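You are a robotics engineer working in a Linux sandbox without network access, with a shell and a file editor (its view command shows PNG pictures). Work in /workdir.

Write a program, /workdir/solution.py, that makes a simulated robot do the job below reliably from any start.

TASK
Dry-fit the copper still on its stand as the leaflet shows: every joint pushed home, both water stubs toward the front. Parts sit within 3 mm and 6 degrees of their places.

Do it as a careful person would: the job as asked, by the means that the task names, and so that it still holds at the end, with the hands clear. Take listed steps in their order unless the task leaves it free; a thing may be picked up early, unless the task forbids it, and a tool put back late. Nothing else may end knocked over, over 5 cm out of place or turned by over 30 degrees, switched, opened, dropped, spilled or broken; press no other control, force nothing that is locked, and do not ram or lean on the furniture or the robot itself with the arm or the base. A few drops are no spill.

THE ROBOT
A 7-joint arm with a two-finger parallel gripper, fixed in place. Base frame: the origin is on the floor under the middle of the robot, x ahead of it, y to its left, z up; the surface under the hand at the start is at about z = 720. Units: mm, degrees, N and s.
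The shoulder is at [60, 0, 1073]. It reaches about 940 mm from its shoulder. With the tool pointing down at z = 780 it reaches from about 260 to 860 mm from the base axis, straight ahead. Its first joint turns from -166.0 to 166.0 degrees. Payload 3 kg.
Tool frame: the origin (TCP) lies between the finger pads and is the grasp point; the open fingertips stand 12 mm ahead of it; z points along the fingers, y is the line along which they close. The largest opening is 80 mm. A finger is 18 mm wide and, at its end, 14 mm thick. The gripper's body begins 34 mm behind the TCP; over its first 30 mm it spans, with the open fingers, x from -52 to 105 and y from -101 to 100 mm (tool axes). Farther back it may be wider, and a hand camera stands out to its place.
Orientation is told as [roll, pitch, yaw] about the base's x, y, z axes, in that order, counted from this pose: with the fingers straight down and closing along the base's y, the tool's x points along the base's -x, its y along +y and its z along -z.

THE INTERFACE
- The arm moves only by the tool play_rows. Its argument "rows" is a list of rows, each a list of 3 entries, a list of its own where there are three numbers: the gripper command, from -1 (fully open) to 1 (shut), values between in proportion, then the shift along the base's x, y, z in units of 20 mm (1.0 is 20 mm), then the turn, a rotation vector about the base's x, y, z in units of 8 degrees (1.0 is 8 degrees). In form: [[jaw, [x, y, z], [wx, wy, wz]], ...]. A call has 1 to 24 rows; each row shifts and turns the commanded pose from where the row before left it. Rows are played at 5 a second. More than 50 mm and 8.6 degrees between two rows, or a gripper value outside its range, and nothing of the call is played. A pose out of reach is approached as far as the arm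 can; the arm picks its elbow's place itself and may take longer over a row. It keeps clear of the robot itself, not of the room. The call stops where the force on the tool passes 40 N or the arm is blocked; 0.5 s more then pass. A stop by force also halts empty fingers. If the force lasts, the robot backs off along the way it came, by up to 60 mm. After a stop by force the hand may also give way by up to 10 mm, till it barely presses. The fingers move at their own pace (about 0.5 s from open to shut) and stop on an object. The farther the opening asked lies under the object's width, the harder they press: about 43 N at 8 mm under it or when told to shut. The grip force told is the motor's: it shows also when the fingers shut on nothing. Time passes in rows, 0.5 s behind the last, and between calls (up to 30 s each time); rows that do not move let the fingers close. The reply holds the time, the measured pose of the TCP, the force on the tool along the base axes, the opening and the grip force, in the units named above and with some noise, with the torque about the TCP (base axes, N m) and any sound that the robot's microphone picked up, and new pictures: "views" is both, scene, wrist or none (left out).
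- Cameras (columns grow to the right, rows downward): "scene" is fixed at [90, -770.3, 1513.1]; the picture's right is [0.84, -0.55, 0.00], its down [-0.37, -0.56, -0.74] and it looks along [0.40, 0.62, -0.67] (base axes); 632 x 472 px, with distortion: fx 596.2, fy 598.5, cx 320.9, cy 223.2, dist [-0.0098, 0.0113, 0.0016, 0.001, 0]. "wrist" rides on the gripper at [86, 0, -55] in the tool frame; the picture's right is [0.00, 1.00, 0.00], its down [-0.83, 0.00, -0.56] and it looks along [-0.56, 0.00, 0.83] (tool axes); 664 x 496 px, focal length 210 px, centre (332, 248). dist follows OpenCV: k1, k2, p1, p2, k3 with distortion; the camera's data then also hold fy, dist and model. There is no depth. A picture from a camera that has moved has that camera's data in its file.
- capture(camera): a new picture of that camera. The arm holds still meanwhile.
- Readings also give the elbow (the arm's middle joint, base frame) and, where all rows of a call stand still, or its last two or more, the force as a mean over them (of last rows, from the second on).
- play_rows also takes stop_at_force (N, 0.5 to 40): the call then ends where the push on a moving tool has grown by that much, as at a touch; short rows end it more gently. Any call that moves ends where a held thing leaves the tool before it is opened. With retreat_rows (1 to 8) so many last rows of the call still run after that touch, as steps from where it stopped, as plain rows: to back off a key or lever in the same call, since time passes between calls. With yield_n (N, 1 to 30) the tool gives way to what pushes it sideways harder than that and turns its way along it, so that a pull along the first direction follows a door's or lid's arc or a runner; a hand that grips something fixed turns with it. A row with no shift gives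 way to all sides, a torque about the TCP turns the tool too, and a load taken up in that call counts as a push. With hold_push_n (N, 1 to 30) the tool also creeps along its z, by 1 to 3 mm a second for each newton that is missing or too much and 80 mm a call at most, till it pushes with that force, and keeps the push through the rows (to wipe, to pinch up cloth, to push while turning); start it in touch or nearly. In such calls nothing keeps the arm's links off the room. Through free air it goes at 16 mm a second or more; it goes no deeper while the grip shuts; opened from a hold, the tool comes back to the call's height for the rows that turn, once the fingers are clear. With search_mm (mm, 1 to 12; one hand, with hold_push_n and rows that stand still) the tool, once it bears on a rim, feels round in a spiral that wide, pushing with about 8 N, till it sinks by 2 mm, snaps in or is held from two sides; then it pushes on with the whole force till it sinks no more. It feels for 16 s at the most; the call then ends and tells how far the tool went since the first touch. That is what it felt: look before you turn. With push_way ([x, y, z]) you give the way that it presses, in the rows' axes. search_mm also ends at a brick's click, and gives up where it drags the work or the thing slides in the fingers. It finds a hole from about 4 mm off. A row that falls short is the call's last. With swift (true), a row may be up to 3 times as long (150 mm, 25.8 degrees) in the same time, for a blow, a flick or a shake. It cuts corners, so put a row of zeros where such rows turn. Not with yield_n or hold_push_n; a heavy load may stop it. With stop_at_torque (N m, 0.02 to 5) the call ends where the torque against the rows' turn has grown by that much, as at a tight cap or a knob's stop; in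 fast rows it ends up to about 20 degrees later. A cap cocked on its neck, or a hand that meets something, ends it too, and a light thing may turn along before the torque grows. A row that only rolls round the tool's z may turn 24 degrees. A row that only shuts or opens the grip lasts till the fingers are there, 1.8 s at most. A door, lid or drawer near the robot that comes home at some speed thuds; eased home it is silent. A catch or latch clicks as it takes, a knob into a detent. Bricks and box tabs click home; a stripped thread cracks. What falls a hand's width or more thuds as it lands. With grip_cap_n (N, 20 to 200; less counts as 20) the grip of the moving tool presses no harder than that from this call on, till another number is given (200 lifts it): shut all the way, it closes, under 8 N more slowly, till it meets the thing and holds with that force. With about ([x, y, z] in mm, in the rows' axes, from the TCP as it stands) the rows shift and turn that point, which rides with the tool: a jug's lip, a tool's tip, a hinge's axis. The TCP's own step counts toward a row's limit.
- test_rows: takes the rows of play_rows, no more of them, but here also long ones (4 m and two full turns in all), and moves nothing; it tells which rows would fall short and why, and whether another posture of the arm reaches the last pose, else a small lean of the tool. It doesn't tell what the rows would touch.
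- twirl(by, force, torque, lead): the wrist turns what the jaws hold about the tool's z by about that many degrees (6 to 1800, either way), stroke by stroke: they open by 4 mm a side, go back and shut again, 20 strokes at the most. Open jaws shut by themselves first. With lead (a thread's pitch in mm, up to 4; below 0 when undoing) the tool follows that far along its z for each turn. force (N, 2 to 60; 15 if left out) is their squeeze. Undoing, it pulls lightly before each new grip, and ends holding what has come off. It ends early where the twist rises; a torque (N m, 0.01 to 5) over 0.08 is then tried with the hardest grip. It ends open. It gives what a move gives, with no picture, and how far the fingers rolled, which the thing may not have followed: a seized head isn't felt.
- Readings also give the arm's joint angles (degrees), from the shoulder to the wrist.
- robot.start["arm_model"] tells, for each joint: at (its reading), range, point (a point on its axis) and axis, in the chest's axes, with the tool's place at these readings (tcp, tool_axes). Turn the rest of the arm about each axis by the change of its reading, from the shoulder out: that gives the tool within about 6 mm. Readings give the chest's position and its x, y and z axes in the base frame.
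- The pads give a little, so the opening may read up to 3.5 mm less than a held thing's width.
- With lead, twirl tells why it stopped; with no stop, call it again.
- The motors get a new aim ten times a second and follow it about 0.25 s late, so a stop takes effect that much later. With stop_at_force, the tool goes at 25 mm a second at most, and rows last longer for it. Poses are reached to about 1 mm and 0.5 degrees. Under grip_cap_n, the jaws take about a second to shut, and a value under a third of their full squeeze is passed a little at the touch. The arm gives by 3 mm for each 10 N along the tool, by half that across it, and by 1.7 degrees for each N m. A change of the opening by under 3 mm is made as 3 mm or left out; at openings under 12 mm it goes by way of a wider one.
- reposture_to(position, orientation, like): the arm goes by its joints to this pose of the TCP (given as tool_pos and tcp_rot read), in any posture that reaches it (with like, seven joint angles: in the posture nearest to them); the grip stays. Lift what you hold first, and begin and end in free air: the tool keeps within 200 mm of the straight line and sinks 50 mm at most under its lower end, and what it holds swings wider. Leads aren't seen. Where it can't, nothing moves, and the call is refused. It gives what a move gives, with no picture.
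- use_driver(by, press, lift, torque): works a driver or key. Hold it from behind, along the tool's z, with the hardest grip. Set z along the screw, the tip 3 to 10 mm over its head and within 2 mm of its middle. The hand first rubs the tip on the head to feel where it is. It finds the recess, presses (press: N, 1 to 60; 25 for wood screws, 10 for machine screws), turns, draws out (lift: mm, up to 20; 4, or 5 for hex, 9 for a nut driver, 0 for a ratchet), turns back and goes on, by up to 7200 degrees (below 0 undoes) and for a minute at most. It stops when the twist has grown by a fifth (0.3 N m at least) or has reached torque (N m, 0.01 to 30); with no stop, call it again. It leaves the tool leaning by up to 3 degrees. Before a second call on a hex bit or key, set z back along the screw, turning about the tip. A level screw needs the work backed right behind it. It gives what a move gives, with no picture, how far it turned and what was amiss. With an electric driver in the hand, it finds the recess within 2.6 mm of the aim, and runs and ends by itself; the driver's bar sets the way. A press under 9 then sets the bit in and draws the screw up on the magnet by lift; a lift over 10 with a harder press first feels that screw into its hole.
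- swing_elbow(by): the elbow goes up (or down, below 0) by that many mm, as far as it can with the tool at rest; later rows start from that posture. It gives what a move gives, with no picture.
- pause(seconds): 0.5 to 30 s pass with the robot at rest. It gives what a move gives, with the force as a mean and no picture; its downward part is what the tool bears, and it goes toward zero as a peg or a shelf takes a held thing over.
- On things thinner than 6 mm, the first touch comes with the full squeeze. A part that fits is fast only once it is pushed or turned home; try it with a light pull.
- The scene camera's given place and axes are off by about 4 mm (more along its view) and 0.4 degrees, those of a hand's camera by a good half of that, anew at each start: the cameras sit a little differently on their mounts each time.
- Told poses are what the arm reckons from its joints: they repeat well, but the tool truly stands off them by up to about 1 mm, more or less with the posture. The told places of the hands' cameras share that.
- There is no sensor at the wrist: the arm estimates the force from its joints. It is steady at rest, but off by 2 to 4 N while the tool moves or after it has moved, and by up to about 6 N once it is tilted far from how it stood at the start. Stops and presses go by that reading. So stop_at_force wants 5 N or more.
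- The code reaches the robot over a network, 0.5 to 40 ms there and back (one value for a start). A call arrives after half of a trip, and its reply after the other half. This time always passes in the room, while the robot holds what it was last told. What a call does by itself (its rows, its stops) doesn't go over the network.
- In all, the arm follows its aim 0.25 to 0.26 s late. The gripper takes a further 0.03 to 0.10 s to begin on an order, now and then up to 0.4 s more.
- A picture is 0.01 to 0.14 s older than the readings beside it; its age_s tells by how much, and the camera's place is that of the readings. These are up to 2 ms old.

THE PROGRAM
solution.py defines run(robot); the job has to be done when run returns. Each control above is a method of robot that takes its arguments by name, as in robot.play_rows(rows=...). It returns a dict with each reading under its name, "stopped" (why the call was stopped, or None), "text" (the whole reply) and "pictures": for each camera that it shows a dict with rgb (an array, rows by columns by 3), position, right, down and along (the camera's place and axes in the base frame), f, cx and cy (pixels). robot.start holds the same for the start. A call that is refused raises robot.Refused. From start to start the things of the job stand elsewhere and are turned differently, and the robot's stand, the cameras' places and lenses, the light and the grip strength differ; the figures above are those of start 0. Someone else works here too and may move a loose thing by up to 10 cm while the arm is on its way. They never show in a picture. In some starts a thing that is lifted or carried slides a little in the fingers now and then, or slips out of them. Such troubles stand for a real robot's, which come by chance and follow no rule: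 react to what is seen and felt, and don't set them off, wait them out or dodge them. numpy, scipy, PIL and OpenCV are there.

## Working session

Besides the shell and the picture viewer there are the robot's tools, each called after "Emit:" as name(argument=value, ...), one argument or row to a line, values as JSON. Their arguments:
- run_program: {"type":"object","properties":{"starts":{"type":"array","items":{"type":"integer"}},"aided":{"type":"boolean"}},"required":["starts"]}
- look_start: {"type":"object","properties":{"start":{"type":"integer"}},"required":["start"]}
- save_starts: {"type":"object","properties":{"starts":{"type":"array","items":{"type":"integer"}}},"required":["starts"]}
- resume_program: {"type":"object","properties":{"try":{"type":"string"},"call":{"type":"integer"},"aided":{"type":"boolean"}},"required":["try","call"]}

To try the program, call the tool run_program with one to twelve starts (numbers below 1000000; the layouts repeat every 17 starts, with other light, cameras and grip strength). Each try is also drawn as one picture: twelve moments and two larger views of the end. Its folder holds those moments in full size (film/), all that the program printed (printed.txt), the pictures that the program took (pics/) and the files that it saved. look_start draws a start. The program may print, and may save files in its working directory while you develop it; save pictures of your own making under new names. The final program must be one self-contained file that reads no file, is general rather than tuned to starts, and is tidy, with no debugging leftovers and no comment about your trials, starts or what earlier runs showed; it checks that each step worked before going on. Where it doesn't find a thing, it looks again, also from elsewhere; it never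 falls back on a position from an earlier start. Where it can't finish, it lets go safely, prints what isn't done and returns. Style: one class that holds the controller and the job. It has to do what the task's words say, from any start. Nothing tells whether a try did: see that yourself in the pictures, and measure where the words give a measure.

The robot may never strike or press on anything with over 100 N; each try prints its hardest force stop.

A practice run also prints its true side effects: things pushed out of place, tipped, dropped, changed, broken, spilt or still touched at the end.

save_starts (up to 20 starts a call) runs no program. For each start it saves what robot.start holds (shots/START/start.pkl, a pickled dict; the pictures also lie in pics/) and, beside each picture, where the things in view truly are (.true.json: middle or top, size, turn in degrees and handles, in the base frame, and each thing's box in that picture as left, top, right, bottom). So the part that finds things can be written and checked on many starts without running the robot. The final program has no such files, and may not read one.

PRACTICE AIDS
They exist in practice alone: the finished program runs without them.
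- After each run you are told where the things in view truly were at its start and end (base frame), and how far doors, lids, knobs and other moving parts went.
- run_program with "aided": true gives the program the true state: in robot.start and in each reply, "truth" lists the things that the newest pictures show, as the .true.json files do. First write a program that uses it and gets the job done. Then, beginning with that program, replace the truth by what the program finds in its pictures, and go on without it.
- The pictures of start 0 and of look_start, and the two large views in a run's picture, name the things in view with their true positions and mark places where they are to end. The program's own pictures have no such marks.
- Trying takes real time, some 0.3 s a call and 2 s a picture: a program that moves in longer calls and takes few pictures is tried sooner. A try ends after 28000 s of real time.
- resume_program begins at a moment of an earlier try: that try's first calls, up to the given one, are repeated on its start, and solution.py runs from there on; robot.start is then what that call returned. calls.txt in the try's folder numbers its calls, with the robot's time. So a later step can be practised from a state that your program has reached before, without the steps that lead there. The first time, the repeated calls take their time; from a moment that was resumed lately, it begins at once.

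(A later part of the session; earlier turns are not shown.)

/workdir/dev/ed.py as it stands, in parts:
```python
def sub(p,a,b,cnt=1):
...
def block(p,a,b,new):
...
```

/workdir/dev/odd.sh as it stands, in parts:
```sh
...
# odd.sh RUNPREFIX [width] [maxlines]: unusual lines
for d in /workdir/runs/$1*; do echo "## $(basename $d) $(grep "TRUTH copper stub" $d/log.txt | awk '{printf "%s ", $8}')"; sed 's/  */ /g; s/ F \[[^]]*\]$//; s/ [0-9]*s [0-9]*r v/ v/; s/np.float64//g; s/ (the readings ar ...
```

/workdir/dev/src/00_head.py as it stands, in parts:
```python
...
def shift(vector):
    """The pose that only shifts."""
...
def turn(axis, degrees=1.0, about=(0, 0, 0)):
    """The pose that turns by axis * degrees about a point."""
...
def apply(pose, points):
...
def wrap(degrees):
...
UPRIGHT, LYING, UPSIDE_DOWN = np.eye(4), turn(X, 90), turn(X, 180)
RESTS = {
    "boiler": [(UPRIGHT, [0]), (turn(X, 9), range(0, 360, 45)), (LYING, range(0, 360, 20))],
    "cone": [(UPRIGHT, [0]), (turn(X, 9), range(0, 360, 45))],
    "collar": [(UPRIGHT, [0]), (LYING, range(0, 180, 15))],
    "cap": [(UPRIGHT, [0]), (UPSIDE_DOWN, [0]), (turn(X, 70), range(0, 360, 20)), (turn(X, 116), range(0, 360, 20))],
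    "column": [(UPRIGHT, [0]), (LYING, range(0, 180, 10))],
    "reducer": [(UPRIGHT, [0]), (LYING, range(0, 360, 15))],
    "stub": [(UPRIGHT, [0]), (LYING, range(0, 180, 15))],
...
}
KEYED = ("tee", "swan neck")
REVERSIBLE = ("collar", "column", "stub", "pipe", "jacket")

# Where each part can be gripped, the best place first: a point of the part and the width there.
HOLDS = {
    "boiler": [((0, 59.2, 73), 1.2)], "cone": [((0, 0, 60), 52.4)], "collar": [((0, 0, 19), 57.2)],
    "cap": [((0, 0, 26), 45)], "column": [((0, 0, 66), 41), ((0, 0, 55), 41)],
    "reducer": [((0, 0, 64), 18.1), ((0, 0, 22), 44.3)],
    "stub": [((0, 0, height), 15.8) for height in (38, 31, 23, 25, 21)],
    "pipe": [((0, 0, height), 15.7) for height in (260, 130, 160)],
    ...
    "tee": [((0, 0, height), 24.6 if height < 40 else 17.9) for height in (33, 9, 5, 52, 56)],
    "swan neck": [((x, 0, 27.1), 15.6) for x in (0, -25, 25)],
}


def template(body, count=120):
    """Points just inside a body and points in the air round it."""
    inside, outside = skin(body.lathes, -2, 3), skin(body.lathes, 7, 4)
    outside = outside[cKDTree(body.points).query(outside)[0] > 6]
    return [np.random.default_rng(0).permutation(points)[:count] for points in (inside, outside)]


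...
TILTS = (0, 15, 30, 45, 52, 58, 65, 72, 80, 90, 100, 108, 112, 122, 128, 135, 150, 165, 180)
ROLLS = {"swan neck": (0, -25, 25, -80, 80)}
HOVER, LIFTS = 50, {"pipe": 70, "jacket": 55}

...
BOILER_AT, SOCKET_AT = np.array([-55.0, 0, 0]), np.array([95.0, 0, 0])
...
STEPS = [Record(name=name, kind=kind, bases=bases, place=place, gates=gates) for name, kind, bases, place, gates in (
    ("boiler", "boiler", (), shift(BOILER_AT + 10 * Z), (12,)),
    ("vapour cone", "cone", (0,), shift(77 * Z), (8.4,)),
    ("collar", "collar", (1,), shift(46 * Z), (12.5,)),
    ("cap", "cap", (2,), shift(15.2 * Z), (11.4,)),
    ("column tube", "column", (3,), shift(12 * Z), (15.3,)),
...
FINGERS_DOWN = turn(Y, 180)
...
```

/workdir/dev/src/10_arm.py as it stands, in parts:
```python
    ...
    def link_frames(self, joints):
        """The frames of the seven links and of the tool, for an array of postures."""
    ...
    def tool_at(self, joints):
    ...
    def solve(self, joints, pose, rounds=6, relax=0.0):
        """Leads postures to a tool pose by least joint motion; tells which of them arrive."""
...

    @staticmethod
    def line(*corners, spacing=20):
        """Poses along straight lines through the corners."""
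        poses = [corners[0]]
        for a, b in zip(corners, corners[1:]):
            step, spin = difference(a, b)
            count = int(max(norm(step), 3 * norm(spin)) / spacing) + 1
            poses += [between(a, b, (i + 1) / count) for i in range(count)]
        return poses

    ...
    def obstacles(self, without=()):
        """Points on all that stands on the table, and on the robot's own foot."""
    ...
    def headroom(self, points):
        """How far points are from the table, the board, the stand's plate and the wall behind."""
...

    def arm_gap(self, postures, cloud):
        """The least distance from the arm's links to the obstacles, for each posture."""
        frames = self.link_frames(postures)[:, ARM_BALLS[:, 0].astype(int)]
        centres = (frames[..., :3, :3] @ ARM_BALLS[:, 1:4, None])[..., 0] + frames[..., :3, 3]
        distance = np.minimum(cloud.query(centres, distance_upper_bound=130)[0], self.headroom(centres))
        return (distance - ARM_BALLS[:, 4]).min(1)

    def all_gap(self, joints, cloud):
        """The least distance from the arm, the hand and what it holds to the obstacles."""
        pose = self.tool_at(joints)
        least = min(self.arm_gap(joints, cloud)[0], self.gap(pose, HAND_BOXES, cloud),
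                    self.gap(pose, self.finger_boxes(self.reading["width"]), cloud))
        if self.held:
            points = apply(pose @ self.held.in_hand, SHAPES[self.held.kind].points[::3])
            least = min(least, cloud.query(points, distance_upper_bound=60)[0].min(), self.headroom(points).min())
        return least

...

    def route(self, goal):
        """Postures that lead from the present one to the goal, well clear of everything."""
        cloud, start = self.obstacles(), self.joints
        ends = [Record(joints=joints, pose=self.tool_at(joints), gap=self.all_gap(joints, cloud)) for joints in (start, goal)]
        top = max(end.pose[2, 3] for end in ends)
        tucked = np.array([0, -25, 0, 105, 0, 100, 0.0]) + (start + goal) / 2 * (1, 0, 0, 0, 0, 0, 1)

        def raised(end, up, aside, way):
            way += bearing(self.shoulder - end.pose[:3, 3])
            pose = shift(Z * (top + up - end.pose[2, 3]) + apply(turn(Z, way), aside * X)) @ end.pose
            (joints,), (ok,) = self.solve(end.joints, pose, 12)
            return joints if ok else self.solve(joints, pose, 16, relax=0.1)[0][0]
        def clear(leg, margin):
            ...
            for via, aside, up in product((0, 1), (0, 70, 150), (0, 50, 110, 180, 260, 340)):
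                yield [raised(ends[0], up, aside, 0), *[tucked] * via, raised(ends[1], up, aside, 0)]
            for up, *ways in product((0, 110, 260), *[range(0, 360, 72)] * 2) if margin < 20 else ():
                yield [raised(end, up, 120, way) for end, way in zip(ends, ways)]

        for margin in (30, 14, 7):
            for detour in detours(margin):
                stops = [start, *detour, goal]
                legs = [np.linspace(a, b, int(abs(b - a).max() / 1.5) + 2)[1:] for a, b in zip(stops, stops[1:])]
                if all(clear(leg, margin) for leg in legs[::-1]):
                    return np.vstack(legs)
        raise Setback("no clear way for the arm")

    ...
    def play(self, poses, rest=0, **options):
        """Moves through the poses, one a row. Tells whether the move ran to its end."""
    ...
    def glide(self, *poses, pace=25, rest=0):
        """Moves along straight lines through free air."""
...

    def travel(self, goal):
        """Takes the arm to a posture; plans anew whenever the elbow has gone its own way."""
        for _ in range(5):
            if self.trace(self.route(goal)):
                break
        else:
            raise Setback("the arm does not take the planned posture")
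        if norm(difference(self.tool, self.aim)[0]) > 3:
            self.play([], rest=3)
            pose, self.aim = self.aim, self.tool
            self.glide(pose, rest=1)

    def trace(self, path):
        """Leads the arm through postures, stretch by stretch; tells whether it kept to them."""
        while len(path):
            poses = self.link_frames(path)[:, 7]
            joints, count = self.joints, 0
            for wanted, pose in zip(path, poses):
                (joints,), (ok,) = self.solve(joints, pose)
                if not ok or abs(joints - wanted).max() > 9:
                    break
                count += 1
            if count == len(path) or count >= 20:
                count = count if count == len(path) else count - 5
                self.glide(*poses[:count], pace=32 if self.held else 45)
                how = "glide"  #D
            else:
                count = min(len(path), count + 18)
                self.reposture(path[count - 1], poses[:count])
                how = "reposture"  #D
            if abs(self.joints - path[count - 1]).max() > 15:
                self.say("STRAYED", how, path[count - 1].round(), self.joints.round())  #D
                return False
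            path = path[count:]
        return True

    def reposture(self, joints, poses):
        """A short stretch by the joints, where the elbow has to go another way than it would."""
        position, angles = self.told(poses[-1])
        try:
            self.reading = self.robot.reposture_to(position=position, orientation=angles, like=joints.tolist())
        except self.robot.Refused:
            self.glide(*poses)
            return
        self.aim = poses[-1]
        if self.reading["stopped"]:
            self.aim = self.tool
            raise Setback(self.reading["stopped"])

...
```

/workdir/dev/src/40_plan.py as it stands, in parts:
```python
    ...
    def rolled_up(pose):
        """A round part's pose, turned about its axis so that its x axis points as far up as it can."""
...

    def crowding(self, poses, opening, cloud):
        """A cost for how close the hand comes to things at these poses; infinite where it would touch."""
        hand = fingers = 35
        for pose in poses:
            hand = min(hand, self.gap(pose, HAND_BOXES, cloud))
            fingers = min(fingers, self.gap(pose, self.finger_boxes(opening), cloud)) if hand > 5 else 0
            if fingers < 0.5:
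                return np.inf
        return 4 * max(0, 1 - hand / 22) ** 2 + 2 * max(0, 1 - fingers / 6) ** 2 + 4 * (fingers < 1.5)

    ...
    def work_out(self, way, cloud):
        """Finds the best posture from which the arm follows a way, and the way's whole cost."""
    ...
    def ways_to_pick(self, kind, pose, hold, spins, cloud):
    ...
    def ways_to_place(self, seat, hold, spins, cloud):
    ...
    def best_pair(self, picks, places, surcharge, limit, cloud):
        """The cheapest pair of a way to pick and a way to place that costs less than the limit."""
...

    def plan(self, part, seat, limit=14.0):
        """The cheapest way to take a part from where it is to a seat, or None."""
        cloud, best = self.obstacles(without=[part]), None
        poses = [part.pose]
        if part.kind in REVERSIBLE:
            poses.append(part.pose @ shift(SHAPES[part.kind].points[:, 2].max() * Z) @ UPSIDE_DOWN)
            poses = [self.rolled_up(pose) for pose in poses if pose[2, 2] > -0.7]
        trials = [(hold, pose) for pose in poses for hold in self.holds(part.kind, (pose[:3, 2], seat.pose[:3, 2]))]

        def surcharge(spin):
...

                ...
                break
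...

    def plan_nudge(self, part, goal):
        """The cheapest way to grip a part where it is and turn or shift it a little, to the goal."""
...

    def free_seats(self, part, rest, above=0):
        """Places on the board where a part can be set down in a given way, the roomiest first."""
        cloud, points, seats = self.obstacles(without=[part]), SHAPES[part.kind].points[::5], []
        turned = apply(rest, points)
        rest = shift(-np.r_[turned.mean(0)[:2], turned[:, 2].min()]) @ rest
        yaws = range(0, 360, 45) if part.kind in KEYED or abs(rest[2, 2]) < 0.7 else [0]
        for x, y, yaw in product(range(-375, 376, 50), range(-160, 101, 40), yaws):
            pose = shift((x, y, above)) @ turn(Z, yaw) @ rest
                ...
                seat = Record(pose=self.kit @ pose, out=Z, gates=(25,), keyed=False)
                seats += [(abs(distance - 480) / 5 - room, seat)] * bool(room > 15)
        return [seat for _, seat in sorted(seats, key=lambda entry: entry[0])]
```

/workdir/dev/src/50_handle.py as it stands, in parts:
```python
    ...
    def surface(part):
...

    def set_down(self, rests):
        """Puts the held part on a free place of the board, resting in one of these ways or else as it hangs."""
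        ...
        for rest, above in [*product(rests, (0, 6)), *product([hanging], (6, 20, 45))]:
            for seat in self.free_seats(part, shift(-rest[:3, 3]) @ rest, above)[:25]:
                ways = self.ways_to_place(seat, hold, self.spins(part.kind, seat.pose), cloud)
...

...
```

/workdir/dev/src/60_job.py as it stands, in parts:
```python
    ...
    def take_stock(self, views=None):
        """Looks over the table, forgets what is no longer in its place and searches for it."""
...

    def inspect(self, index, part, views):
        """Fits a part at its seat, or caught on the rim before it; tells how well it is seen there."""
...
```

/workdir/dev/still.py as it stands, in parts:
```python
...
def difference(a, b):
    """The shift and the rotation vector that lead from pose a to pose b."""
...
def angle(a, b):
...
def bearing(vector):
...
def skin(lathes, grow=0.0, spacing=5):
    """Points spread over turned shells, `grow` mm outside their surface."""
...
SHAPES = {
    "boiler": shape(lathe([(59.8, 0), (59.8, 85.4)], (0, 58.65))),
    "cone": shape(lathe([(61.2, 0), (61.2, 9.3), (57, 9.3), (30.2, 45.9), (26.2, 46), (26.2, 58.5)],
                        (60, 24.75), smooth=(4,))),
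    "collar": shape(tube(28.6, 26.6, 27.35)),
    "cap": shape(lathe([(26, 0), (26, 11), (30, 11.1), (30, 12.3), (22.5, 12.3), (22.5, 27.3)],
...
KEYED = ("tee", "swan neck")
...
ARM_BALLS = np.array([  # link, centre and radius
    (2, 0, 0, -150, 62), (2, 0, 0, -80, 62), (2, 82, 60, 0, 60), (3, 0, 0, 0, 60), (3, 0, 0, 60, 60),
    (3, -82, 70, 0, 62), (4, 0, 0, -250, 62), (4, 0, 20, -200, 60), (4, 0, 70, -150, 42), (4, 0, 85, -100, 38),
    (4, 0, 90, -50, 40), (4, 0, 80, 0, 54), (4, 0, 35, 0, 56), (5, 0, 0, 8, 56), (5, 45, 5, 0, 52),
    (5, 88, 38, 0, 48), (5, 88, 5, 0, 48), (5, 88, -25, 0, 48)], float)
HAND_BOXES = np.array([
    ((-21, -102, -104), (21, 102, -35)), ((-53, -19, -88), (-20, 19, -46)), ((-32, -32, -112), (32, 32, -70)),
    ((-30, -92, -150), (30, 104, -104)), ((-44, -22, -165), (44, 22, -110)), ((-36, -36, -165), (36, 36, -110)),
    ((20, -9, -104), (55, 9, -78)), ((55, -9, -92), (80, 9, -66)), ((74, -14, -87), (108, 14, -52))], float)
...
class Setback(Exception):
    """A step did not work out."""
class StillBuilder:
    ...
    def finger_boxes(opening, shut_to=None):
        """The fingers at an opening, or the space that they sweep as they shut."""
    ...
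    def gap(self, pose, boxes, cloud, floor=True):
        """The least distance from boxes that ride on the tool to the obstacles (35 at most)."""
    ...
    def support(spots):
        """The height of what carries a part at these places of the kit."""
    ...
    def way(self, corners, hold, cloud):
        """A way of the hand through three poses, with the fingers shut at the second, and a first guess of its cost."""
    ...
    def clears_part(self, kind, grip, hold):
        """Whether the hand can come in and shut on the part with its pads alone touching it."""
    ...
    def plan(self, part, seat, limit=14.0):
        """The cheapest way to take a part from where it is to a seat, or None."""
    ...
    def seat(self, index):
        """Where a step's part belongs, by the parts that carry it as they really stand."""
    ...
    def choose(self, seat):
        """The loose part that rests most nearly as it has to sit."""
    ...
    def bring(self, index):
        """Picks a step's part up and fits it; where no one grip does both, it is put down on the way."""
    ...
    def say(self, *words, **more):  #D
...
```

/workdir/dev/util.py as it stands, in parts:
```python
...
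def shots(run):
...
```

```bash
cd /workdir; cat dev/ed.py; for d in runs/018_* runs/019_*; do sed 's/  */ /g; s/ F \[[^]]*\]$//; s/ [0-9]*s [0-9]*r v/ v/; s/np.float64//g' $d/log.txt | awk -v d=$(basename $d) '/\] plan /{p=$0} /no longer/&&n<1{print d, substr(p,1,40); w=1; n++; next} w&&/stock/{print "      ->", $0; w=0}' | cut -c1-170; done; cat runs/019_start107/printed.txt | tail -5 | cut -c1-600
```

```text
def sub(p,a,b,cnt=1):
    p='/workdir/dev/src/'+p; s=open(p).read(); assert a in s,(p,a); open(p,'w').write(s.replace(a,b) if cnt==0 else s.replace(a,b,cnt))
def block(p,a,b,new):
    p='/workdir/dev/src/'+p; s=open(p).read(); i=s.index(a); j=s.index(b,i) if b else len(s); open(p,'w').write(s[:i]+new+s[j:])
018_start103 [192 v41] plan column tube 0.78 [ 0. 0. 
      -> [230 v52] stock: gone ['column'] found [('column', (2.12))]
018_start104 [388 v83] plan lower tee 3.99 [0. 0. 5.]
      -> [426 v94] stock: gone ['tee'] found [('tee', (1.74))]
018_start105 [79 v20] plan vapour cone 0.74 [ 0. 0. 6
      -> [121 v31] stock: gone ['cone'] found [('cone', (2.09))]
018_start109 [362 v83] plan lower tee 4.20 [-7.61 0. 
      -> [398 v94] stock: gone ['tee'] found []
018_start117 [378 v83] plan lower tee 4.34 [-7.61 0. 
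      -> [416 v94] stock: gone ['tee'] found [('tee', (1.73))]
019_start107 [79 v20] plan vapour cone 0.80 [ 0. 0. 6
      -> [116 v31] stock: gone ['stub'] found [('stub', (1.9))]
019_start119 [229 v53] plan column tube 0.75 [ 0. 0. 
      -> [270 v64] stock: gone ['column'] found [('column', (2.17))]
The still is dry-fitted.
fitted 14 t 982.2 real 1708 pics 129
```

```bash
cd /workdir; cp -r dev/src dev/src_019; cat > /tmp/e1.py <<'E'
import sys; sys.path.insert(0,'/workdir/dev')
from ed import *
block('10_arm.py','    def arm_gap(','    def all_gap(','''    def arm_balls(self, postures):
        """The centres of the balls that stand for the arm's links, for each posture."""
        frames = self.link_frames(postures)[:, ARM_BALLS[:, 0].astype(int)]
        return (frames[..., :3, :3] @ ARM_BALLS[:, 1:4, None])[..., 0] + frames[..., :3, 3]

    def apart(self, a, b):
        """How far the arm's links in two postures are from each other."""
        return norm(np.subtract(*self.arm_balls([a, b])), axis=1).max()

    def arm_gap(self, postures, cloud):
        """The least distance from the arm's links to the obstacles, for each posture."""
        centres = self.arm_balls(postures)
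        distance = np.minimum(cloud.query(centres, distance_upper_bound=130)[0], self.headroom(centres))
        return (distance - ARM_BALLS[:, 4]).min(1)

''')
sub('10_arm.py','''    def route(self, goal):
        """Postures that lead from the present one to the goal, well clear of everything."""
        cloud, start = self.obstacles(), self.joints
''','''    @staticmethod
    def leg(a, b):
        """Postures along the joints' straight line from one posture to another."""
        return np.linspace(a, b, int(abs(b - a).max() / 1.5) + 2)[1:]

    def route(self, goal, cloud):
        """Legs that lead from the present posture to the goal, well clear of everything."""
        start = self.joints
''')
sub('10_arm.py','''                legs = [np.linspace(a, b, int(abs(b - a).max() / 1.5) + 2)[1:] for a, b in zip(stops, stops[1:])]
                if all(clear(leg, margin) for leg in legs[::-1]):
                    return np.vstack(legs)''','''                legs = [self.leg(a, b) for a, b in zip(stops, stops[1:])]
                if all(clear(leg, margin) for leg in legs[::-1]):
                    return legs''')
block('10_arm.py','    def travel(','    def reposture(','''    def travel(self, goal):
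        """Takes the arm to a posture; plans anew whenever the elbow has gone its own way."""
        cloud = self.obstacles()
        if not any(all(self.trace(leg, cloud) for leg in self.route(goal, cloud)) for _ in range(5)):
            raise Setback("the arm does not take the planned posture")
        if norm(difference(self.tool, self.aim)[0]) > 3:
            self.play([], rest=3)
            pose, self.aim = self.aim, self.tool
            self.glide(pose, rest=1)

    def trace(self, leg, cloud):
        """Leads the arm along a leg, by rows where its elbow will follow; tells whether it kept to the leg."""
        while len(leg) and self.apart(self.joints, leg[-1]) + norm(difference(self.aim, self.tool_at(leg[-1]))) > 1:
            poses = self.link_frames(leg)[:, 7]
            joints, count = self.joints, 0
            for wanted, pose in zip(leg, poses):
                (joints,), (ok,) = self.solve(joints, pose)
                if not ok or self.apart(joints, wanted) > 22:
                    break
                count += 1
            if count == len(leg) or count >= 20:
                count = count if count == len(leg) else count - 5
                self.glide(*poses[:count], pace=32 if self.held else 45)
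                how = "glide"  #D
            else:
                count = min(len(leg), 24)
                least = min(6, *[self.all_gap(joints, cloud) - 2 for joints in (self.joints, leg[count - 1])])
                if any(self.all_gap(joints, cloud) < least for joints in self.leg(self.joints, leg[count - 1])[::2]):
                    self.say("CHORD blocked")  #D
                    return False
                self.reposture(leg[count - 1], poses[:count])
                how = "reposture"  #D
            if self.apart(self.joints, leg[count - 1]) > 45:
                self.say("STRAYED", how, leg[count - 1].round(), self.joints.round())  #D
                return False
            leg = leg[count:]
        return True

''')
E
python3 /tmp/e1.py; python3 dev/mk.py; python3 - <<'E'
import sys; sys.path.insert(0,'/workdir/dev')
from util import *
from scipy.spatial import ConvexHull
for kind,body in SHAPES.items():
    P=skin(body.lathes,spacing=1.5); com=P.mean(0)
    if kind=='boiler': continue
    H=ConvexHull(P); out={}
    for eq,simp in zip(H.equations,H.simplices):
        n=eq[:3]; d=-(com@n+eq[3]); q=com+d*n
        a,b,c=P[simp]; w=np.linalg.lstsq(np.c_[b-a,c-a],q-a,rcond=None)[0]
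        if (H.equations[:,:3]@q+H.equations[:,3]).max()<0.05:
            tilt=round(angle(-n,Z)); roll=round(bearing(-n)/5)*5 if kind in KEYED and 1<tilt<179 else 0
            out[(tilt,roll)]=round(d,1)
    print(kind,com.round(1),sorted(out.items()) if len(out)<40 else sorted(out.items())[::2])
E
```

```text
cone [-0.  -0.  23.8] [((0, 0), np.float64(23.8)), ((125, 0), np.float64(41.5)), ((180, 0), np.float64(34.7))]
collar [-0.  -0.  13.3] [((0, 0), np.float64(13.3)), ((90, 0), np.float64(28.6)), ((180, 0), np.float64(13.3))]
cap [-0.  -0.  12.7] [((0, 0), np.float64(12.7)), ((70, 0), np.float64(28.7)), ((117, 0), np.float64(26.7)), ((180, 0), np.float64(14.6))]
column [ 0.   0.  40.1] [((0, 0), np.float64(40.1)), ((90, 0), np.float64(20.5)), ((180, 0), np.float64(40.2))]
reducer [-0.   0.  29.7] [((0, 0), np.float64(29.7)), ((90, 0), np.float64(22.1)), ((110, 0), np.float64(21.4)), ((180, 0), np.float64(38.3))]
stub [-0. -0. 23.] [((0, 0), np.float64(23.0)), ((90, 0), np.float64(7.9)), ((180, 0), np.float64(23.0))]
pipe [ -0.  -0. 137.] [((0, 0), np.float64(137.0)), ((90, 0), np.float64(7.8)), ((180, 0), np.float64(136.9))]
jacket [-0.  0. 60.] [((0, 0), np.float64(60.0)), ((90, 0), np.float64(11.0)), ((180, 0), np.float64(60.0))]
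tee [ 3.4  0.  28.6] [((0, 0), np.float64(28.6)), ((54, -175), np.float64(23.9)), ((54, 175), np.float64(23.9)), ((55, -170), np.float64(23.9)), ((55, 170), np.float64(23.9)), ((90, -95), np.float64(11.9)), ((90, -15), np.float64(15.6)), ((90, -10), np.float64(15.7)), ((90, -5), np.float64(15.7)), ((90, 5), np.float64(15.7)), ((90, 10), np.float64(15.7)), ((90, 15), np.float64(15.6)), ((90, 95), np.float64(11.9)), ((90, 180), np.float64(23.3)), ((132, -175), np.float64(23.6)), ((132, 175), np.float64(23.6)), ((180, 0), np.float64(29.1))]
swan neck [-0.  -0.  23.3] [((0, 0), np.float64(23.3)), ((91, -90), np.float64(9.0)), ((91, 90), np.float64(9.0)), ((168, -90), np.float64(12.7)), ((168, 90), np.float64(12.7)), ((176, -90), np.float64(12.8)), ((176, 90), np.float64(12.8))]
```

```bash
cd /workdir; cat > /tmp/e2.py <<'E'
import sys; sys.path.insert(0,'/workdir/dev')
from ed import *
sub('10_arm.py','''        while len(leg) and self.apart(self.joints, leg[-1]) + norm(difference(self.aim, self.tool_at(leg[-1]))) > 1:
''','''        while len(leg):
''')
sub('10_arm.py','''legs = [self.leg(a, b) for a, b in zip(stops, stops[1:])]''','''legs = [self.leg(a, b) for a, b in zip(stops, stops[1:]) if abs(b - a).max() > 0.2]''')
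sub('00_head.py','''    "cone": [(UPRIGHT, [0]), (turn(X, 9), range(0, 360, 45))],''','''    "cone": [(UPRIGHT, [0]), (turn(X, 9), range(0, 360, 45)), (turn(X, 125.4), range(0, 360, 20))],''')
sub('00_head.py','''    "reducer": [(UPRIGHT, [0]), (LYING, range(0, 360, 15))],''','''    "reducer": [(UPRIGHT, [0]), (LYING, range(0, 360, 15)), (turn(X, 109.7), range(0, 360, 15))],''')
E
python3 /tmp/e2.py; python3 dev/mk.py; cat > dev/ev_drop.py <<'E'
# ev_drop.py N STEPS... : plan coverage for parts lying at random places
import sys; sys.path.insert(0,'/workdir/dev')
from util import *
runs=['019_start106','019_start107','019_start110','019_start111','019_start118','019_start120']
class Fake(StillBuilder):
    def pick(self,part,plan): part.pose=plan.pose; part.in_hand=inv(plan.pick.corners[1])@plan.pose; part.width=plan.hold.width; part.opening=plan.hold.opening; self.held=part; self.reading=dict(self.reading,**{'joint angles':plan.pick.joints,'width':part.width}); self.trail.append(f'pick{plan.cost:.0f}')
    def place(self,index,plan): self.trail.append('place'); self.ok=True
    def twist(self,part,deg): part.pose=part.pose@turn(Z,deg); self.trail.append('twist')
    def travel(self,j): self.reading=dict(self.reading,**{'joint angles':j})
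    def snap(self): pass
    def follow_slide(self,*a,**k): pass
    def settle(self,p,**k): self.at=shift(-25*Z)@p
    def probe(self,*a,**k): return True
    def let_go(self): self.held.pose=self.at@self.held.in_hand; self.held=None; self.trail.append('down')
    def shove(self,part):
        w=self.plan_shove(part)
        if not w: raise Setback('no shove')
        part.pose=shift(w.corners[2][:3,3]-w.corners[1][:3,3])@part.pose; self.trail.append('shove')
B={}
for r in runs:
    d=pickle.load(open(f'/workdir/runs/{r}/shots.pkl','rb')); s=d['shots'][20]; s['pic']['rgb']=cv2.imdecode(s['pic']['rgb'],1)
    B[r]=dict(s['reading'],pictures=dict(wrist=s['pic']),**d['start'])
for k in map(int,sys.argv[2:]):
    rng=np.random.default_rng(k); kind=STEPS[k].kind; res=[]; t0=time.time()
    for n in range(int(sys.argv[1])):
        r=runs[n%len(runs)]; b=Fake(Record(start=B[r],Refused=RuntimeError)); vars(b).update(pickle.loads(pickle.load(open(f'/workdir/runs/{r}/state{k}.pkl','rb'))[1])); b.clutter=np.float64(b.clutter)
        part=b.choose(b.seat(k)); cloud=b.obstacles(without=[part]); home=apply(inv(b.kit),part.pose[:3,3]); goal=apply(inv(b.kit),b.seat(k).pose[:3,3])
        rests=[x for x,_ in RESTS[kind] if not 1<angle(x[:3,2],Z)<45]; rests=rests[(kind in('pipe','jacket','stub','swan neck')):]
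        while True:
            rest=rests[rng.integers(len(rests))]; pose=turn(Z,rng.uniform(0,360))@rest; P=apply(pose,SHAPES[kind].points)
            at=home+(goal-home)*rng.uniform()+rng.normal(0,60,3); pose=shift([at[0]-P[:,0].mean(),at[1]-P[:,1].mean(),-P[:,2].min()])@pose
            P=apply(pose,SHAPES[kind].points); pose=shift(b.support(P).max()*Z)@pose; P=apply(b.kit@pose,SHAPES[kind].points)
            if cloud.query(P)[0].min()>3 and -230<at[1]<200 and norm(apply(b.kit,at)[:2]-apply(b.kit,BOILER_AT)[:2])>60*(k>0): break
        part.pose=b.kit@pose; b.trail=[]; b.ok=False; t1=time.time()
        try:
            for _ in range(4):
                if not b.ok: b.bring(k)
        except Setback as e: b.trail.append(str(e)[:14])
        res.append((b.ok,len(b.trail)))
        if not b.ok or len(b.trail)>5: print('  ',STEPS[k].name,r[-3:],at[:2].round(),'tilt',round(angle(pose[:3,2],Z)),'yaw',round(bearing(pose[:3,2])),b.trail,round(time.time()-t1),flush=True)
    print(STEPS[k].name,'ok',sum(x for x,_ in res),'of',len(res),'direct',sum(x and l<=3 for x,l in res),'time',round(time.time()-t0),flush=True)
E
export OMP_NUM_THREADS=1; (timeout 560 python3 dev/ev_drop.py 12 1 2 3 4 5 6 > /tmp/d1.txt 2>&1 &) ; timeout 560 python3 dev/ev_drop.py 12 13 7 8 9 10 11 > /tmp/d2.txt 2>&1; cat /tmp/d1.txt /tmp/d2.txt
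```

```text
   vapour cone 111 [-176.   10.] tilt 125 yaw 156 ['no way to brin'] 8
   vapour cone 120 [-336. -103.] tilt 125 yaw -17 ['no way to brin'] 9
   vapour cone 106 [-347.  -34.] tilt 125 yaw 174 ['no way to brin'] 7
   vapour cone 120 [-280. -171.] tilt 125 yaw 4 ['no way to brin'] 9
vapour cone ok 8 of 12 direct 8 time 40
   collar 120 [ 35. -39.] tilt 90 yaw 68 ['no way to brin'] 66
collar ok 11 of 12 direct 10 time 127
   cap 106 [-184.  -36.] tilt 116 yaw 65 ['no way to brin'] 30
   cap 110 [-155.  -26.] tilt 180 yaw -79 ['no way to brin'] 17
   cap 111 [-374.   28.] tilt 116 yaw 137 ['no way to brin'] 24
   cap 110 [-262.   57.] tilt 180 yaw -118 ['no way to brin'] 10
cap ok 8 of 12 direct 8 time 100
column tube ok 12 of 12 direct 12 time 22
reducer ok 12 of 12 direct 9 time 148
   swan neck 106 [ 85. -21.] tilt 90 yaw -139 ['no way to brin'] 20
   swan neck 107 [ 95. -95.] tilt 90 yaw 126 ['no way to brin'] 21
   swan neck 110 [  1. -82.] tilt 90 yaw -63 ['no way to brin'] 17
   swan neck 111 [-132. -181.] tilt 90 yaw 82 ['no way to brin'] 18
   swan neck 118 [58. 17.] tilt 90 yaw 173 ['no way to brin'] 20
   swan neck 120 [-99. -89.] tilt 90 yaw 54 ['no way to brin'] 20
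   swan neck 107 [ -6. 146.] tilt 90 yaw 59 ['no way to brin'] 19
   swan neck 118 [-152.   16.] tilt 90 yaw -20 ['no way to brin'] 21
swan neck ok 4 of 12 direct 4 time 165
condenser pipe ok 12 of 12 direct 12 time 134
```

```bash
cd /workdir; cat > /tmp/e3.py <<'E'
import sys; sys.path.insert(0,'/workdir/dev')
from ed import *
sub('00_head.py','''    "swan neck": [((x, 0, 27.1), 15.6) for x in (0, -25, 25)],
}
''','''    "swan neck": [((x, 0, 27.1), 15.6) for x in (0, -25, 25)],
}
MAKESHIFT_HOLDS = {  # good enough to move a part out of a tight spot
    "cone": [((0, 60.6, -3), 1.2)], "collar": [((0, 28, 19), 1.2)], "cap": [((0, 0, 11.7), 60)],
    "column": [((0, 0, 40), 41), ((0, 0, 76), 41)], "jacket": [((0, 0, 118), 22)],
    "pipe": [((0, 0, height), 15.7) for height in (195, 230)], "swan neck": [((x, 0, 27.1), 18) for x in (-57, 57)],
}
''')
sub('00_head.py','ROLLS = {"swan neck": (0, -25, 25, -80, 80)}','ROLLS = {"swan neck": (0, -25, 25, -90, 90)}')
sub('00_head.py','''KEYED = ("tee", "swan neck")
''','''ON_ITS_SIDE = {"boiler": [], "cone": [turn(X, 125.4)], "cap": [turn(X, 70)], "tee": [LYING @ turn(Z, -8), LYING @ turn(Z, 188)]}
KEYED = ("tee", "swan neck")
''')
block('40_plan.py','''    @staticmethod
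    def holds(''','    def crowding(','''    @staticmethod
    def holds(kind, axes, makeshift=False):
        """The ways to hold a part whose axis has to point these ways in turn, with the least they cost."""
        length = SHAPES[kind].points[:, 2].max()
        places = HOLDS[kind] + MAKESHIFT_HOLDS.get(kind, []) * makeshift
        grips = [(0.15 * rank + (rank >= len(HOLDS[kind])), width, shift(point) @ turn(X, roll) @ turn(Y, side * tilt))
                 for (rank, (point, width)), roll, tilt, side in product(enumerate(places), ROLLS.get(kind, [0]), TILTS, (-1, 1))
                 if (side < 0 or tilt % 180) and (kind != "boiler" or not tilt)]
        if makeshift and length < 70 and kind not in ("cone", "swan neck"):
            grips += [(2, length, shift(length / 2 * Z) @ turn(X, roll)) for roll in (-90, 90)]
        for cost, width, pose in grips:
            tilt = angle(pose[:3, 2], Z)
            leans = np.array([abs(angle(axis, Z) - tilt) for axis in axes])
            shorts = (0, 4, 8) if 27 < tilt < 153 else [0]
            for short, (slack, risk) in product(shorts, ((22, 0), (8, 5))) if leans.max() < 95 else ():
                yield Record(cost=cost + short / 10 + risk, least=cost + short / 10 + risk + ((leans / 80) ** 2).sum(),
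                             width=width, opening=min(80, width + slack), pose=pose @ FINGERS_DOWN @ shift(-short * Z))

''')
block('40_plan.py','    def plan(self','    def plan_nudge(','''    def plan(self, part, seats, makeshift=False):
        """The cheapest way to take a part from where it is to one of some seats, or None."""
        cloud, best, limit = self.obstacles(without=[part]), None, 30 if makeshift else 14
        poses, axis = [part.pose], seats[0].pose[:3, 2]
        if part.kind in REVERSIBLE:
            poses.append(part.pose @ shift(SHAPES[part.kind].points[:, 2].max() * Z) @ UPSIDE_DOWN)
            poses = [self.rolled_up(pose) for pose in poses if pose[2, 2] > -0.7]
        trials = [(hold, pose) for pose in poses for hold in self.holds(part.kind, (pose[:3, 2], axis), makeshift)]

        def surcharge(spin):
            return seats[0].keyed * (spin != 0) * (1.5 + abs(wrap(spin)) / 60)

        for hold, pose in sorted(trials, key=lambda trial: trial[0].least):
            if hold.least + 0.8 > limit:
                break
            spins = self.spins(part.kind, pose)
            picks = self.ways_to_pick(part.kind, pose, hold, spins, cloud)
            for seat in seats if picks else ():
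                places = self.ways_to_place(seat, hold, spins, cloud)
                if pair := self.best_pair(picks, places, surcharge, limit - hold.cost, cloud):
                    best, limit = pair, pair.cost + hold.cost
                    best.cost, best.hold, best.pose, best.seat = limit, hold, pose, seat
                    break
        return best

''')
block('60_job.py','''    @staticmethod
    def rests(''','    def inspect(','''    @staticmethod
    def rests(seat):
        """The ways to set a seat's part down from which it can be brought to the seat, the best first."""
        standing = [] if seat.kind == "pipe" or abs(seat.pose[2, 2]) < 0.5 else [UPRIGHT if seat.pose[2, 2] > 0 else UPSIDE_DOWN]
        return standing + ON_ITS_SIDE.get(seat.kind, [LYING])

    def bring(self, index):
        """Picks a step's part up and fits it; where no one grip does both, it is put down on the way."""
        seat = self.seat(index)
        part = self.choose(seat)
        plan = self.plan(part, [seat])
        if plan and seat.keyed and plan.spin and abs(part.pose[2, 2]) > 0.9:
            self.twist(part, -wrap(plan.spin))
            plan = self.plan(part, [seat])
        if plan:
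            self.say("plan", STEPS[index].name, plan.cost, plan.hold.pose[:3, 3], plan.hold.pose[:3, 2], plan.spin)  #D
            self.pick(part, plan)
            self.place(index, plan)
            return
        for rest in [*self.rests(seat), (inv(self.kit) @ part.pose)]:
            if plan := self.plan(part, self.free_seats(part, rest)[:12:5], makeshift=True):
                self.say("staging", STEPS[index].name, plan.cost, plan.hold.pose[:3, 3], plan.hold.pose[:3, 2], angle(rest[:3, 2], Z))  #D
                self.pick(part, plan)
                self.set_down([rest])
                return
        part.doubted = True
        raise Setback(f"no way to bring the {part.kind} to its seat")

''')
sub('40_plan.py','''        turned = apply(rest, points)
        rest = shift(-np.r_[turned.mean(0)[:2], turned[:, 2].min()]) @ rest
''','''        turned = apply(rest, SHAPES[part.kind].points)
        rest = shift(-np.r_[turned.mean(0)[:2], turned[:, 2].min()]) @ rest
''')
sub('50_handle.py','self.free_seats(part, shift(-rest[:3, 3]) @ rest, above)','self.free_seats(part, rest, above)')
E
python3 /tmp/e3.py; python3 dev/mk.py; export OMP_NUM_THREADS=1; (timeout 570 python3 dev/ev_drop.py 12 1 2 3 8 > /tmp/d1.txt 2>&1 &) ; timeout 570 python3 dev/ev_drop.py 12 13 9 10 6 > /tmp/d2.txt 2>&1; cat /tmp/d1.txt /tmp/d2.txt
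```

```text
   vapour cone 111 [-176.   10.] tilt 125 yaw 156 ['pick2', 'down', 'pick2', 'down', 'pick2', 'down', 'pick2', 'down'] 22
vapour cone ok 11 of 12 direct 8 time 49
   collar 120 [ 35. -39.] tilt 90 yaw 68 ['no way to brin'] 57
collar ok 11 of 12 direct 10 time 93
   cap 110 [-155.  -26.] tilt 180 yaw -79 ['pick3', 'down', 'pick3', 'down', 'pick2', 'down', 'pick2', 'down'] 38
   cap 110 [-262.   57.] tilt 180 yaw -118 ['pick2', 'down', 'pick2', 'down', 'pick2', 'down', 'pick2', 'down'] 26
cap ok 10 of 12 direct 8 time 105
lower tee ok 12 of 12 direct 8 time 286
   swan neck 106 [ 85. -21.] tilt 90 yaw -139 ['no way to brin'] 46
   swan neck 107 [ 95. -95.] tilt 90 yaw 126 ['no way to brin'] 36
   swan neck 110 [  1. -82.] tilt 90 yaw -63 ['no way to brin'] 43
   swan neck 118 [58. 17.] tilt 90 yaw 173 ['no way to brin'] 54
   swan neck 120 [-99. -89.] tilt 90 yaw 54 ['no way to brin'] 40
   swan neck 107 [ -6. 146.] tilt 90 yaw 59 ['no way to brin'] 37
   swan neck 118 [-152.   16.] tilt 90 yaw -20 ['no way to brin'] 47
swan neck ok 5 of 12 direct 4 time 354
```

```bash
cd /workdir; cat > /tmp/dbg.py <<'E'
import sys; sys.path.insert(0,'/workdir/dev')
from util import *
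b,at,S=shots('019_start107'); vars(b).update(pickle.loads(pickle.load(open(f'/workdir/runs/019_start107/state13.pkl','rb'))[1])); b.clutter=np.float64(b.clutter)
part=b.choose(b.seat(13)); cloud=b.obstacles(without=[part])
for at_,yaw in (((95,-95),126),((-6,146),59),((-99,-89),54)):
    pose=turn(Z,yaw+90)@LYING; P=apply(pose,SHAPES['swan neck'].points); pose=shift([at_[0]-P[:,0].mean(),at_[1]-P[:,1].mean(),-P[:,2].min()])@pose
    P=apply(pose,SHAPES['swan neck'].points); pose=b.kit@shift(b.support(P).max()*Z)@pose
    print(at_,bearing((inv(b.kit)@pose)[:3,2]))
    n=0
    for h in b.holds('swan neck',[pose[:3,2]],True):
        for spin in (0,180):
            tool=pose@turn(Z,spin)@h.pose
            if angle(tool[:3,2],-Z)<35 and h.opening>30 and h.cost%1>0.75:
                print('  ',h.pose[:3,3],round(angle(tool[:3,2],-Z)),'hand',round(b.gap(tool,HAND_BOXES,cloud),1),'fing',round(b.gap(tool,b.finger_boxes(h.opening),cloud),1),b.clears_part('swan neck',turn(Z,spin)@h.pose,h)); n+=1
        if n>7: break
E
python3 /tmp/dbg.py
```

```text
(95, -95) 126.0
   [-0.   8.  27.1] 0 hand -10.3 fing 5.1 True
   [-2.07  7.73 27.1 ] 15 hand -20.8 fing 2.9 True
   [ 2.07  7.73 27.1 ] 15 hand 2.8 fing 2.9 True
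   [-4.    6.93 27.1 ] 30 hand -22.3 fing 1.1 True
   [ 4.    6.93 27.1 ] 30 hand -1.5 fing 1.1 True
   [-4.   -6.93 27.1 ] 30 hand -1.5 fing 1.1 True
   [ 4.   -6.93 27.1 ] 30 hand -22.3 fing 1.1 True
   [-2.07 -7.73 27.1 ] 15 hand 2.8 fing 2.9 True
(-6, 146) 58.99999999999999
   [-0.   8.  27.1] 0 hand -5.6 fing 5.4 True
   [-2.07  7.73 27.1 ] 15 hand -9.3 fing 3.7 True
   [ 2.07  7.73 27.1 ] 15 hand -1.3 fing 7.7 True
   [-4.    6.93 27.1 ] 30 hand -9.3 fing 3.5 True
   [ 4.    6.93 27.1 ] 30 hand 3.7 fing 9.3 True
   [-4.   -6.93 27.1 ] 30 hand 3.7 fing 9.3 True
   [ 4.   -6.93 27.1 ] 30 hand -9.3 fing 3.5 True
   [-2.07 -7.73 27.1 ] 15 hand -1.3 fing 7.7 True
(-99, -89) 54.00000000000001
   [-0.   8.  27.1] 0 hand -21.8 fing -5.8 True
   [-2.07  7.73 27.1 ] 15 hand -20.7 fing -6.0 True
   [ 2.07  7.73 27.1 ] 15 hand -23.0 fing -7.0 True
   [-4.    6.93 27.1 ] 30 hand -20.9 fing -3.7 True
   [ 4.    6.93 27.1 ] 30 hand -20.8 fing -6.7 True
   [-4.   -6.93 27.1 ] 30 hand -20.8 fing -6.7 True
   [ 4.   -6.93 27.1 ] 30 hand -20.9 fing -3.7 True
   [-2.07 -7.73 27.1 ] 15 hand -23.0 fing -7.0 True
```

```bash
cd /workdir; cat > /tmp/e4.py <<'E'
import sys; sys.path.insert(0,'/workdir/dev')
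from ed import *
sub('00_head.py','''ON_ITS_SIDE = {"boiler": [], "cone": [turn(X, 125.4)], "cap": [turn(X, 70)], "tee": [LYING @ turn(Z, -8), LYING @ turn(Z, 188)]}
''','''ON_ITS_SIDE = {"boiler": [], "cone": [turn(X, 125.4)], "cap": [turn(X, 70), turn(X, 116.6)],
               "tee": [LYING @ turn(Z, -8), LYING @ turn(Z, 188)]}
''')
sub('00_head.py','(turn(X, 116), range','(turn(X, 116.6), range')
sub('00_head.py','HOVER, LIFTS = 50,','HOVER, SHOVE, LIFTS = 50, 90,')
sub('40_plan.py','''        if makeshift and length < 70 and kind not in ("cone", "swan neck"):
            grips += [(2, length, shift(length / 2 * Z) @ turn(X, roll)) for roll in (-90, 90)]
''','')
sub('40_plan.py','''        length = SHAPES[kind].points[:, 2].max()
        places =''','''        places =''')
sub('40_plan.py','''    def free_seats(''','''    def plan_shove(self, part):
        """A way for the shut fingers to push a part out of a tight spot, or None."""
        cloud, whole, points = self.obstacles(without=[part]), self.obstacles(), self.surface(part)
        middle, shut, ways = points.mean(0), Record(width=0, opening=0), []
        for heading in range(0, 360, 20):
            frame = shift((*middle[:2], points[:, 2].min() + 15)) @ turn(Z, heading)
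            ahead, local = frame[:3, 0], apply(inv(frame), points)
            swept = points + np.arange(10, SHOVE + 1, 10)[:, None, None] * ahead
            end = apply(inv(self.kit), middle + SHOVE * ahead)
            if cloud.query(swept)[0].min() < 2 or self.headroom(swept).min() < -3 or not -190 < end[1] < 170:
                continue
            back = local[abs(local[:, 1]) < 15, 0].min(initial=0)
            for yaw, lean, far in product(range(0, 360, 30), (0, 20, 40), (14, 24)):
                tool = frame @ shift((back - far) * X) @ turn(Z, yaw) @ turn(Y, lean) @ FINGERS_DOWN
                way = self.way([tool @ shift(-HOVER * Z), tool, shift((SHOVE + far - 10) * ahead) @ tool], shut, whole)
                way.handicap += 6 - min(cloud.query(middle + SHOVE * ahead + 60 * Z)[0], 150) / 25
                way.cost += way.handicap
                ways.append(way)
        for way in sorted(ways, key=lambda way: way.cost):
            self.work_out(way, cloud)
            if np.isfinite(way.cost):
                return way
        return None

    def free_seats(''')
sub('40_plan.py','''                seats += [(abs(distance - 480) / 5 - room, seat)] * bool(room > 15)''','''                seats += [(abs(distance - 480) / 5 - room + variety.uniform(0, 15), seat)] * bool(room > 15)''')
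sub('40_plan.py','''        for x, y, yaw in product(range(-375''','''        variety = np.random.default_rng(sum(self.tries.values()))
        for x, y, yaw in product(range(-375''')
sub('50_handle.py','''    def set_down(''','''    def shove(self, part):
        """Pushes a part that the hand cannot grip to where there is more room."""
        way, part.doubted = self.plan_shove(part), True
        if not way:
            raise Setback(f"no way to get at the {part.kind}")
        _, start, end = way.corners
        self.opening = 0
        self.tried.append(start)
        self.travel(way.joints)
        self.say("shove", *difference(start, end))  #D
        if self.probe(start, force=8, pace=5):
            self.probe(end, force=8, pace=4)
        self.glide(self.aim @ shift(-HOVER * Z), pace=12)
        part.pose = shift(end[:3, 3] - start[:3, 3]) @ part.pose

    def set_down(''')
sub('60_job.py','''        part.doubted = True
        raise Setback(f"no way to bring the {part.kind} to its seat")
''','''        self.shove(part)
        self.take_stock()
''')
E
python3 /tmp/e4.py; python3 dev/mk.py; sed -i 's/^    def snap(self): pass/    def snap(self): pass\n    def take_stock(self): pass/; s/if not b.ok: b.bring(k)/b.tries[k]+=1\n                if not b.ok: b.bring(k)/' dev/ev_drop.py; export OMP_NUM_THREADS=1; (timeout 570 python3 dev/ev_drop.py 12 1 2 3 10 6 > /tmp/d1.txt 2>&1 &) ; timeout 570 python3 dev/ev_drop.py 12 13 > /tmp/d2.txt 2>&1; cat /tmp/d1.txt /tmp/d2.txt
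```

```text
   vapour cone 111 [-176.   10.] tilt 125 yaw 156 ['pick2', 'down', 'pick2', 'down', 'pick2', 'down', 'pick2', 'down'] 27
   vapour cone 120 [-280. -171.] tilt 125 yaw 4 ['pick2', 'down', 'pick2', 'down', 'pick4', 'place'] 16
vapour cone ok 11 of 12 direct 8 time 67
   collar 120 [ 35. -39.] tilt 90 yaw 68 ['no shove'] 67
collar ok 11 of 12 direct 10 time 120
cap ok 12 of 12 direct 8 time 86
water jacket ok 12 of 12 direct 11 time 201
   swan neck 106 [ 85. -21.] tilt 90 yaw -139 ['no shove'] 58
   swan neck 110 [  1. -82.] tilt 90 yaw -63 ['no shove'] 53
   swan neck 118 [58. 17.] tilt 90 yaw 173 ['no shove'] 62
   swan neck 107 [ -6. 146.] tilt 90 yaw 59 ['no shove'] 41
swan neck ok 8 of 12 direct 6 time 476
```

```bash
cd /workdir; cat > /tmp/e5.py <<'E'
import sys; sys.path.insert(0,'/workdir/dev')
from ed import *
block('00_head.py','# Where each part can be gripped','\n\ndef template(','''# Where each part can be gripped, the best place first: the place on the part and the width there.
HOLDS = {
    "boiler": [(shift((0, 59.2, 73)), 1.2)],
    "cone": [(shift(60 * Z), 52.4)],
    "collar": [(shift(19 * Z), 57.2)],
    "cap": [(shift(26 * Z), 45)],
    "column": [(shift(66 * Z), 41), (shift(55 * Z), 41)],
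    "reducer": [(shift(64 * Z), 18.1), (shift(22 * Z), 44.3)],
    "stub": [(shift(height * Z), 15.8) for height in (38, 31, 23, 25, 21)],
    "pipe": [(shift(height * Z), 15.7) for height in (260, 130, 160)],
    "jacket": [(shift(height * Z), 22) for height in (95, 75, 110, 60)],
    "tee": [(shift(height * Z), 24.6 if height < 40 else 17.9) for height in (33, 9, 5, 52, 56)],
    "swan neck": [(shift((x, 0, 27.1)), 15.6) for x in (0, -25, 25)],
}
MAKESHIFT_HOLDS = {  # good enough to move a part out of a tight spot
    "cone": [(shift((0, 60.6, -3)), 1.2)],
    "collar": [(shift((0, 28, 19)), 1.2), (shift(13.3 * Z) @ LYING, 26.6)],
    "cap": [(shift(11.7 * Z), 60)],
    "column": [(shift(40 * Z), 41), (shift(76 * Z), 41)],
    "pipe": [(shift(height * Z), 15.7) for height in (195, 230)],
    "swan neck": [(shift((57, 0, 27.1)), 18), (shift((75, 0, 6)) @ turn(Z, 90), 18.2)],
}
''')
sub('40_plan.py','''width, shift(point) @ turn(X, roll) @ turn(Y, side * tilt))
                 for (rank, (point, width))''','''width, place @ turn(X, roll) @ turn(Y, side * tilt))
                 for (rank, (place, width))''')
sub('40_plan.py','(0, 20, 40), (14, 24))','(0, 25, 50, 70), (14, 24))')
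sub('40_plan.py','''            if cloud.query(swept)[0].min() < 2 or self.headroom(swept).min() < -3 or not -190 < end[1] < 170:''','''            if cloud.query(swept)[0].min() < 2 or self.headroom(swept).min() < -3 or not -190 < end[1] < 200:''')
E
python3 /tmp/e5.py; python3 dev/mk.py; export OMP_NUM_THREADS=1; (timeout 570 python3 dev/ev_drop.py 12 2 6 9 12 > /tmp/d1.txt 2>&1 &) ; timeout 570 python3 dev/ev_drop.py 12 13 > /tmp/d2.txt 2>&1; cat /tmp/d1.txt /tmp/d2.txt
```

```text
   collar 120 [ 35. -39.] tilt 90 yaw 68 ['no shove'] 114
collar ok 11 of 12 direct 10 time 191
   swan neck 106 [ 85. -21.] tilt 90 yaw -139 ['no shove'] 74
   swan neck 118 [58. 17.] tilt 90 yaw 173 ['no shove'] 60
   swan neck 107 [ -6. 146.] tilt 90 yaw 59 ['no shove'] 46
swan neck ok 9 of 12 direct 4 time 360
```

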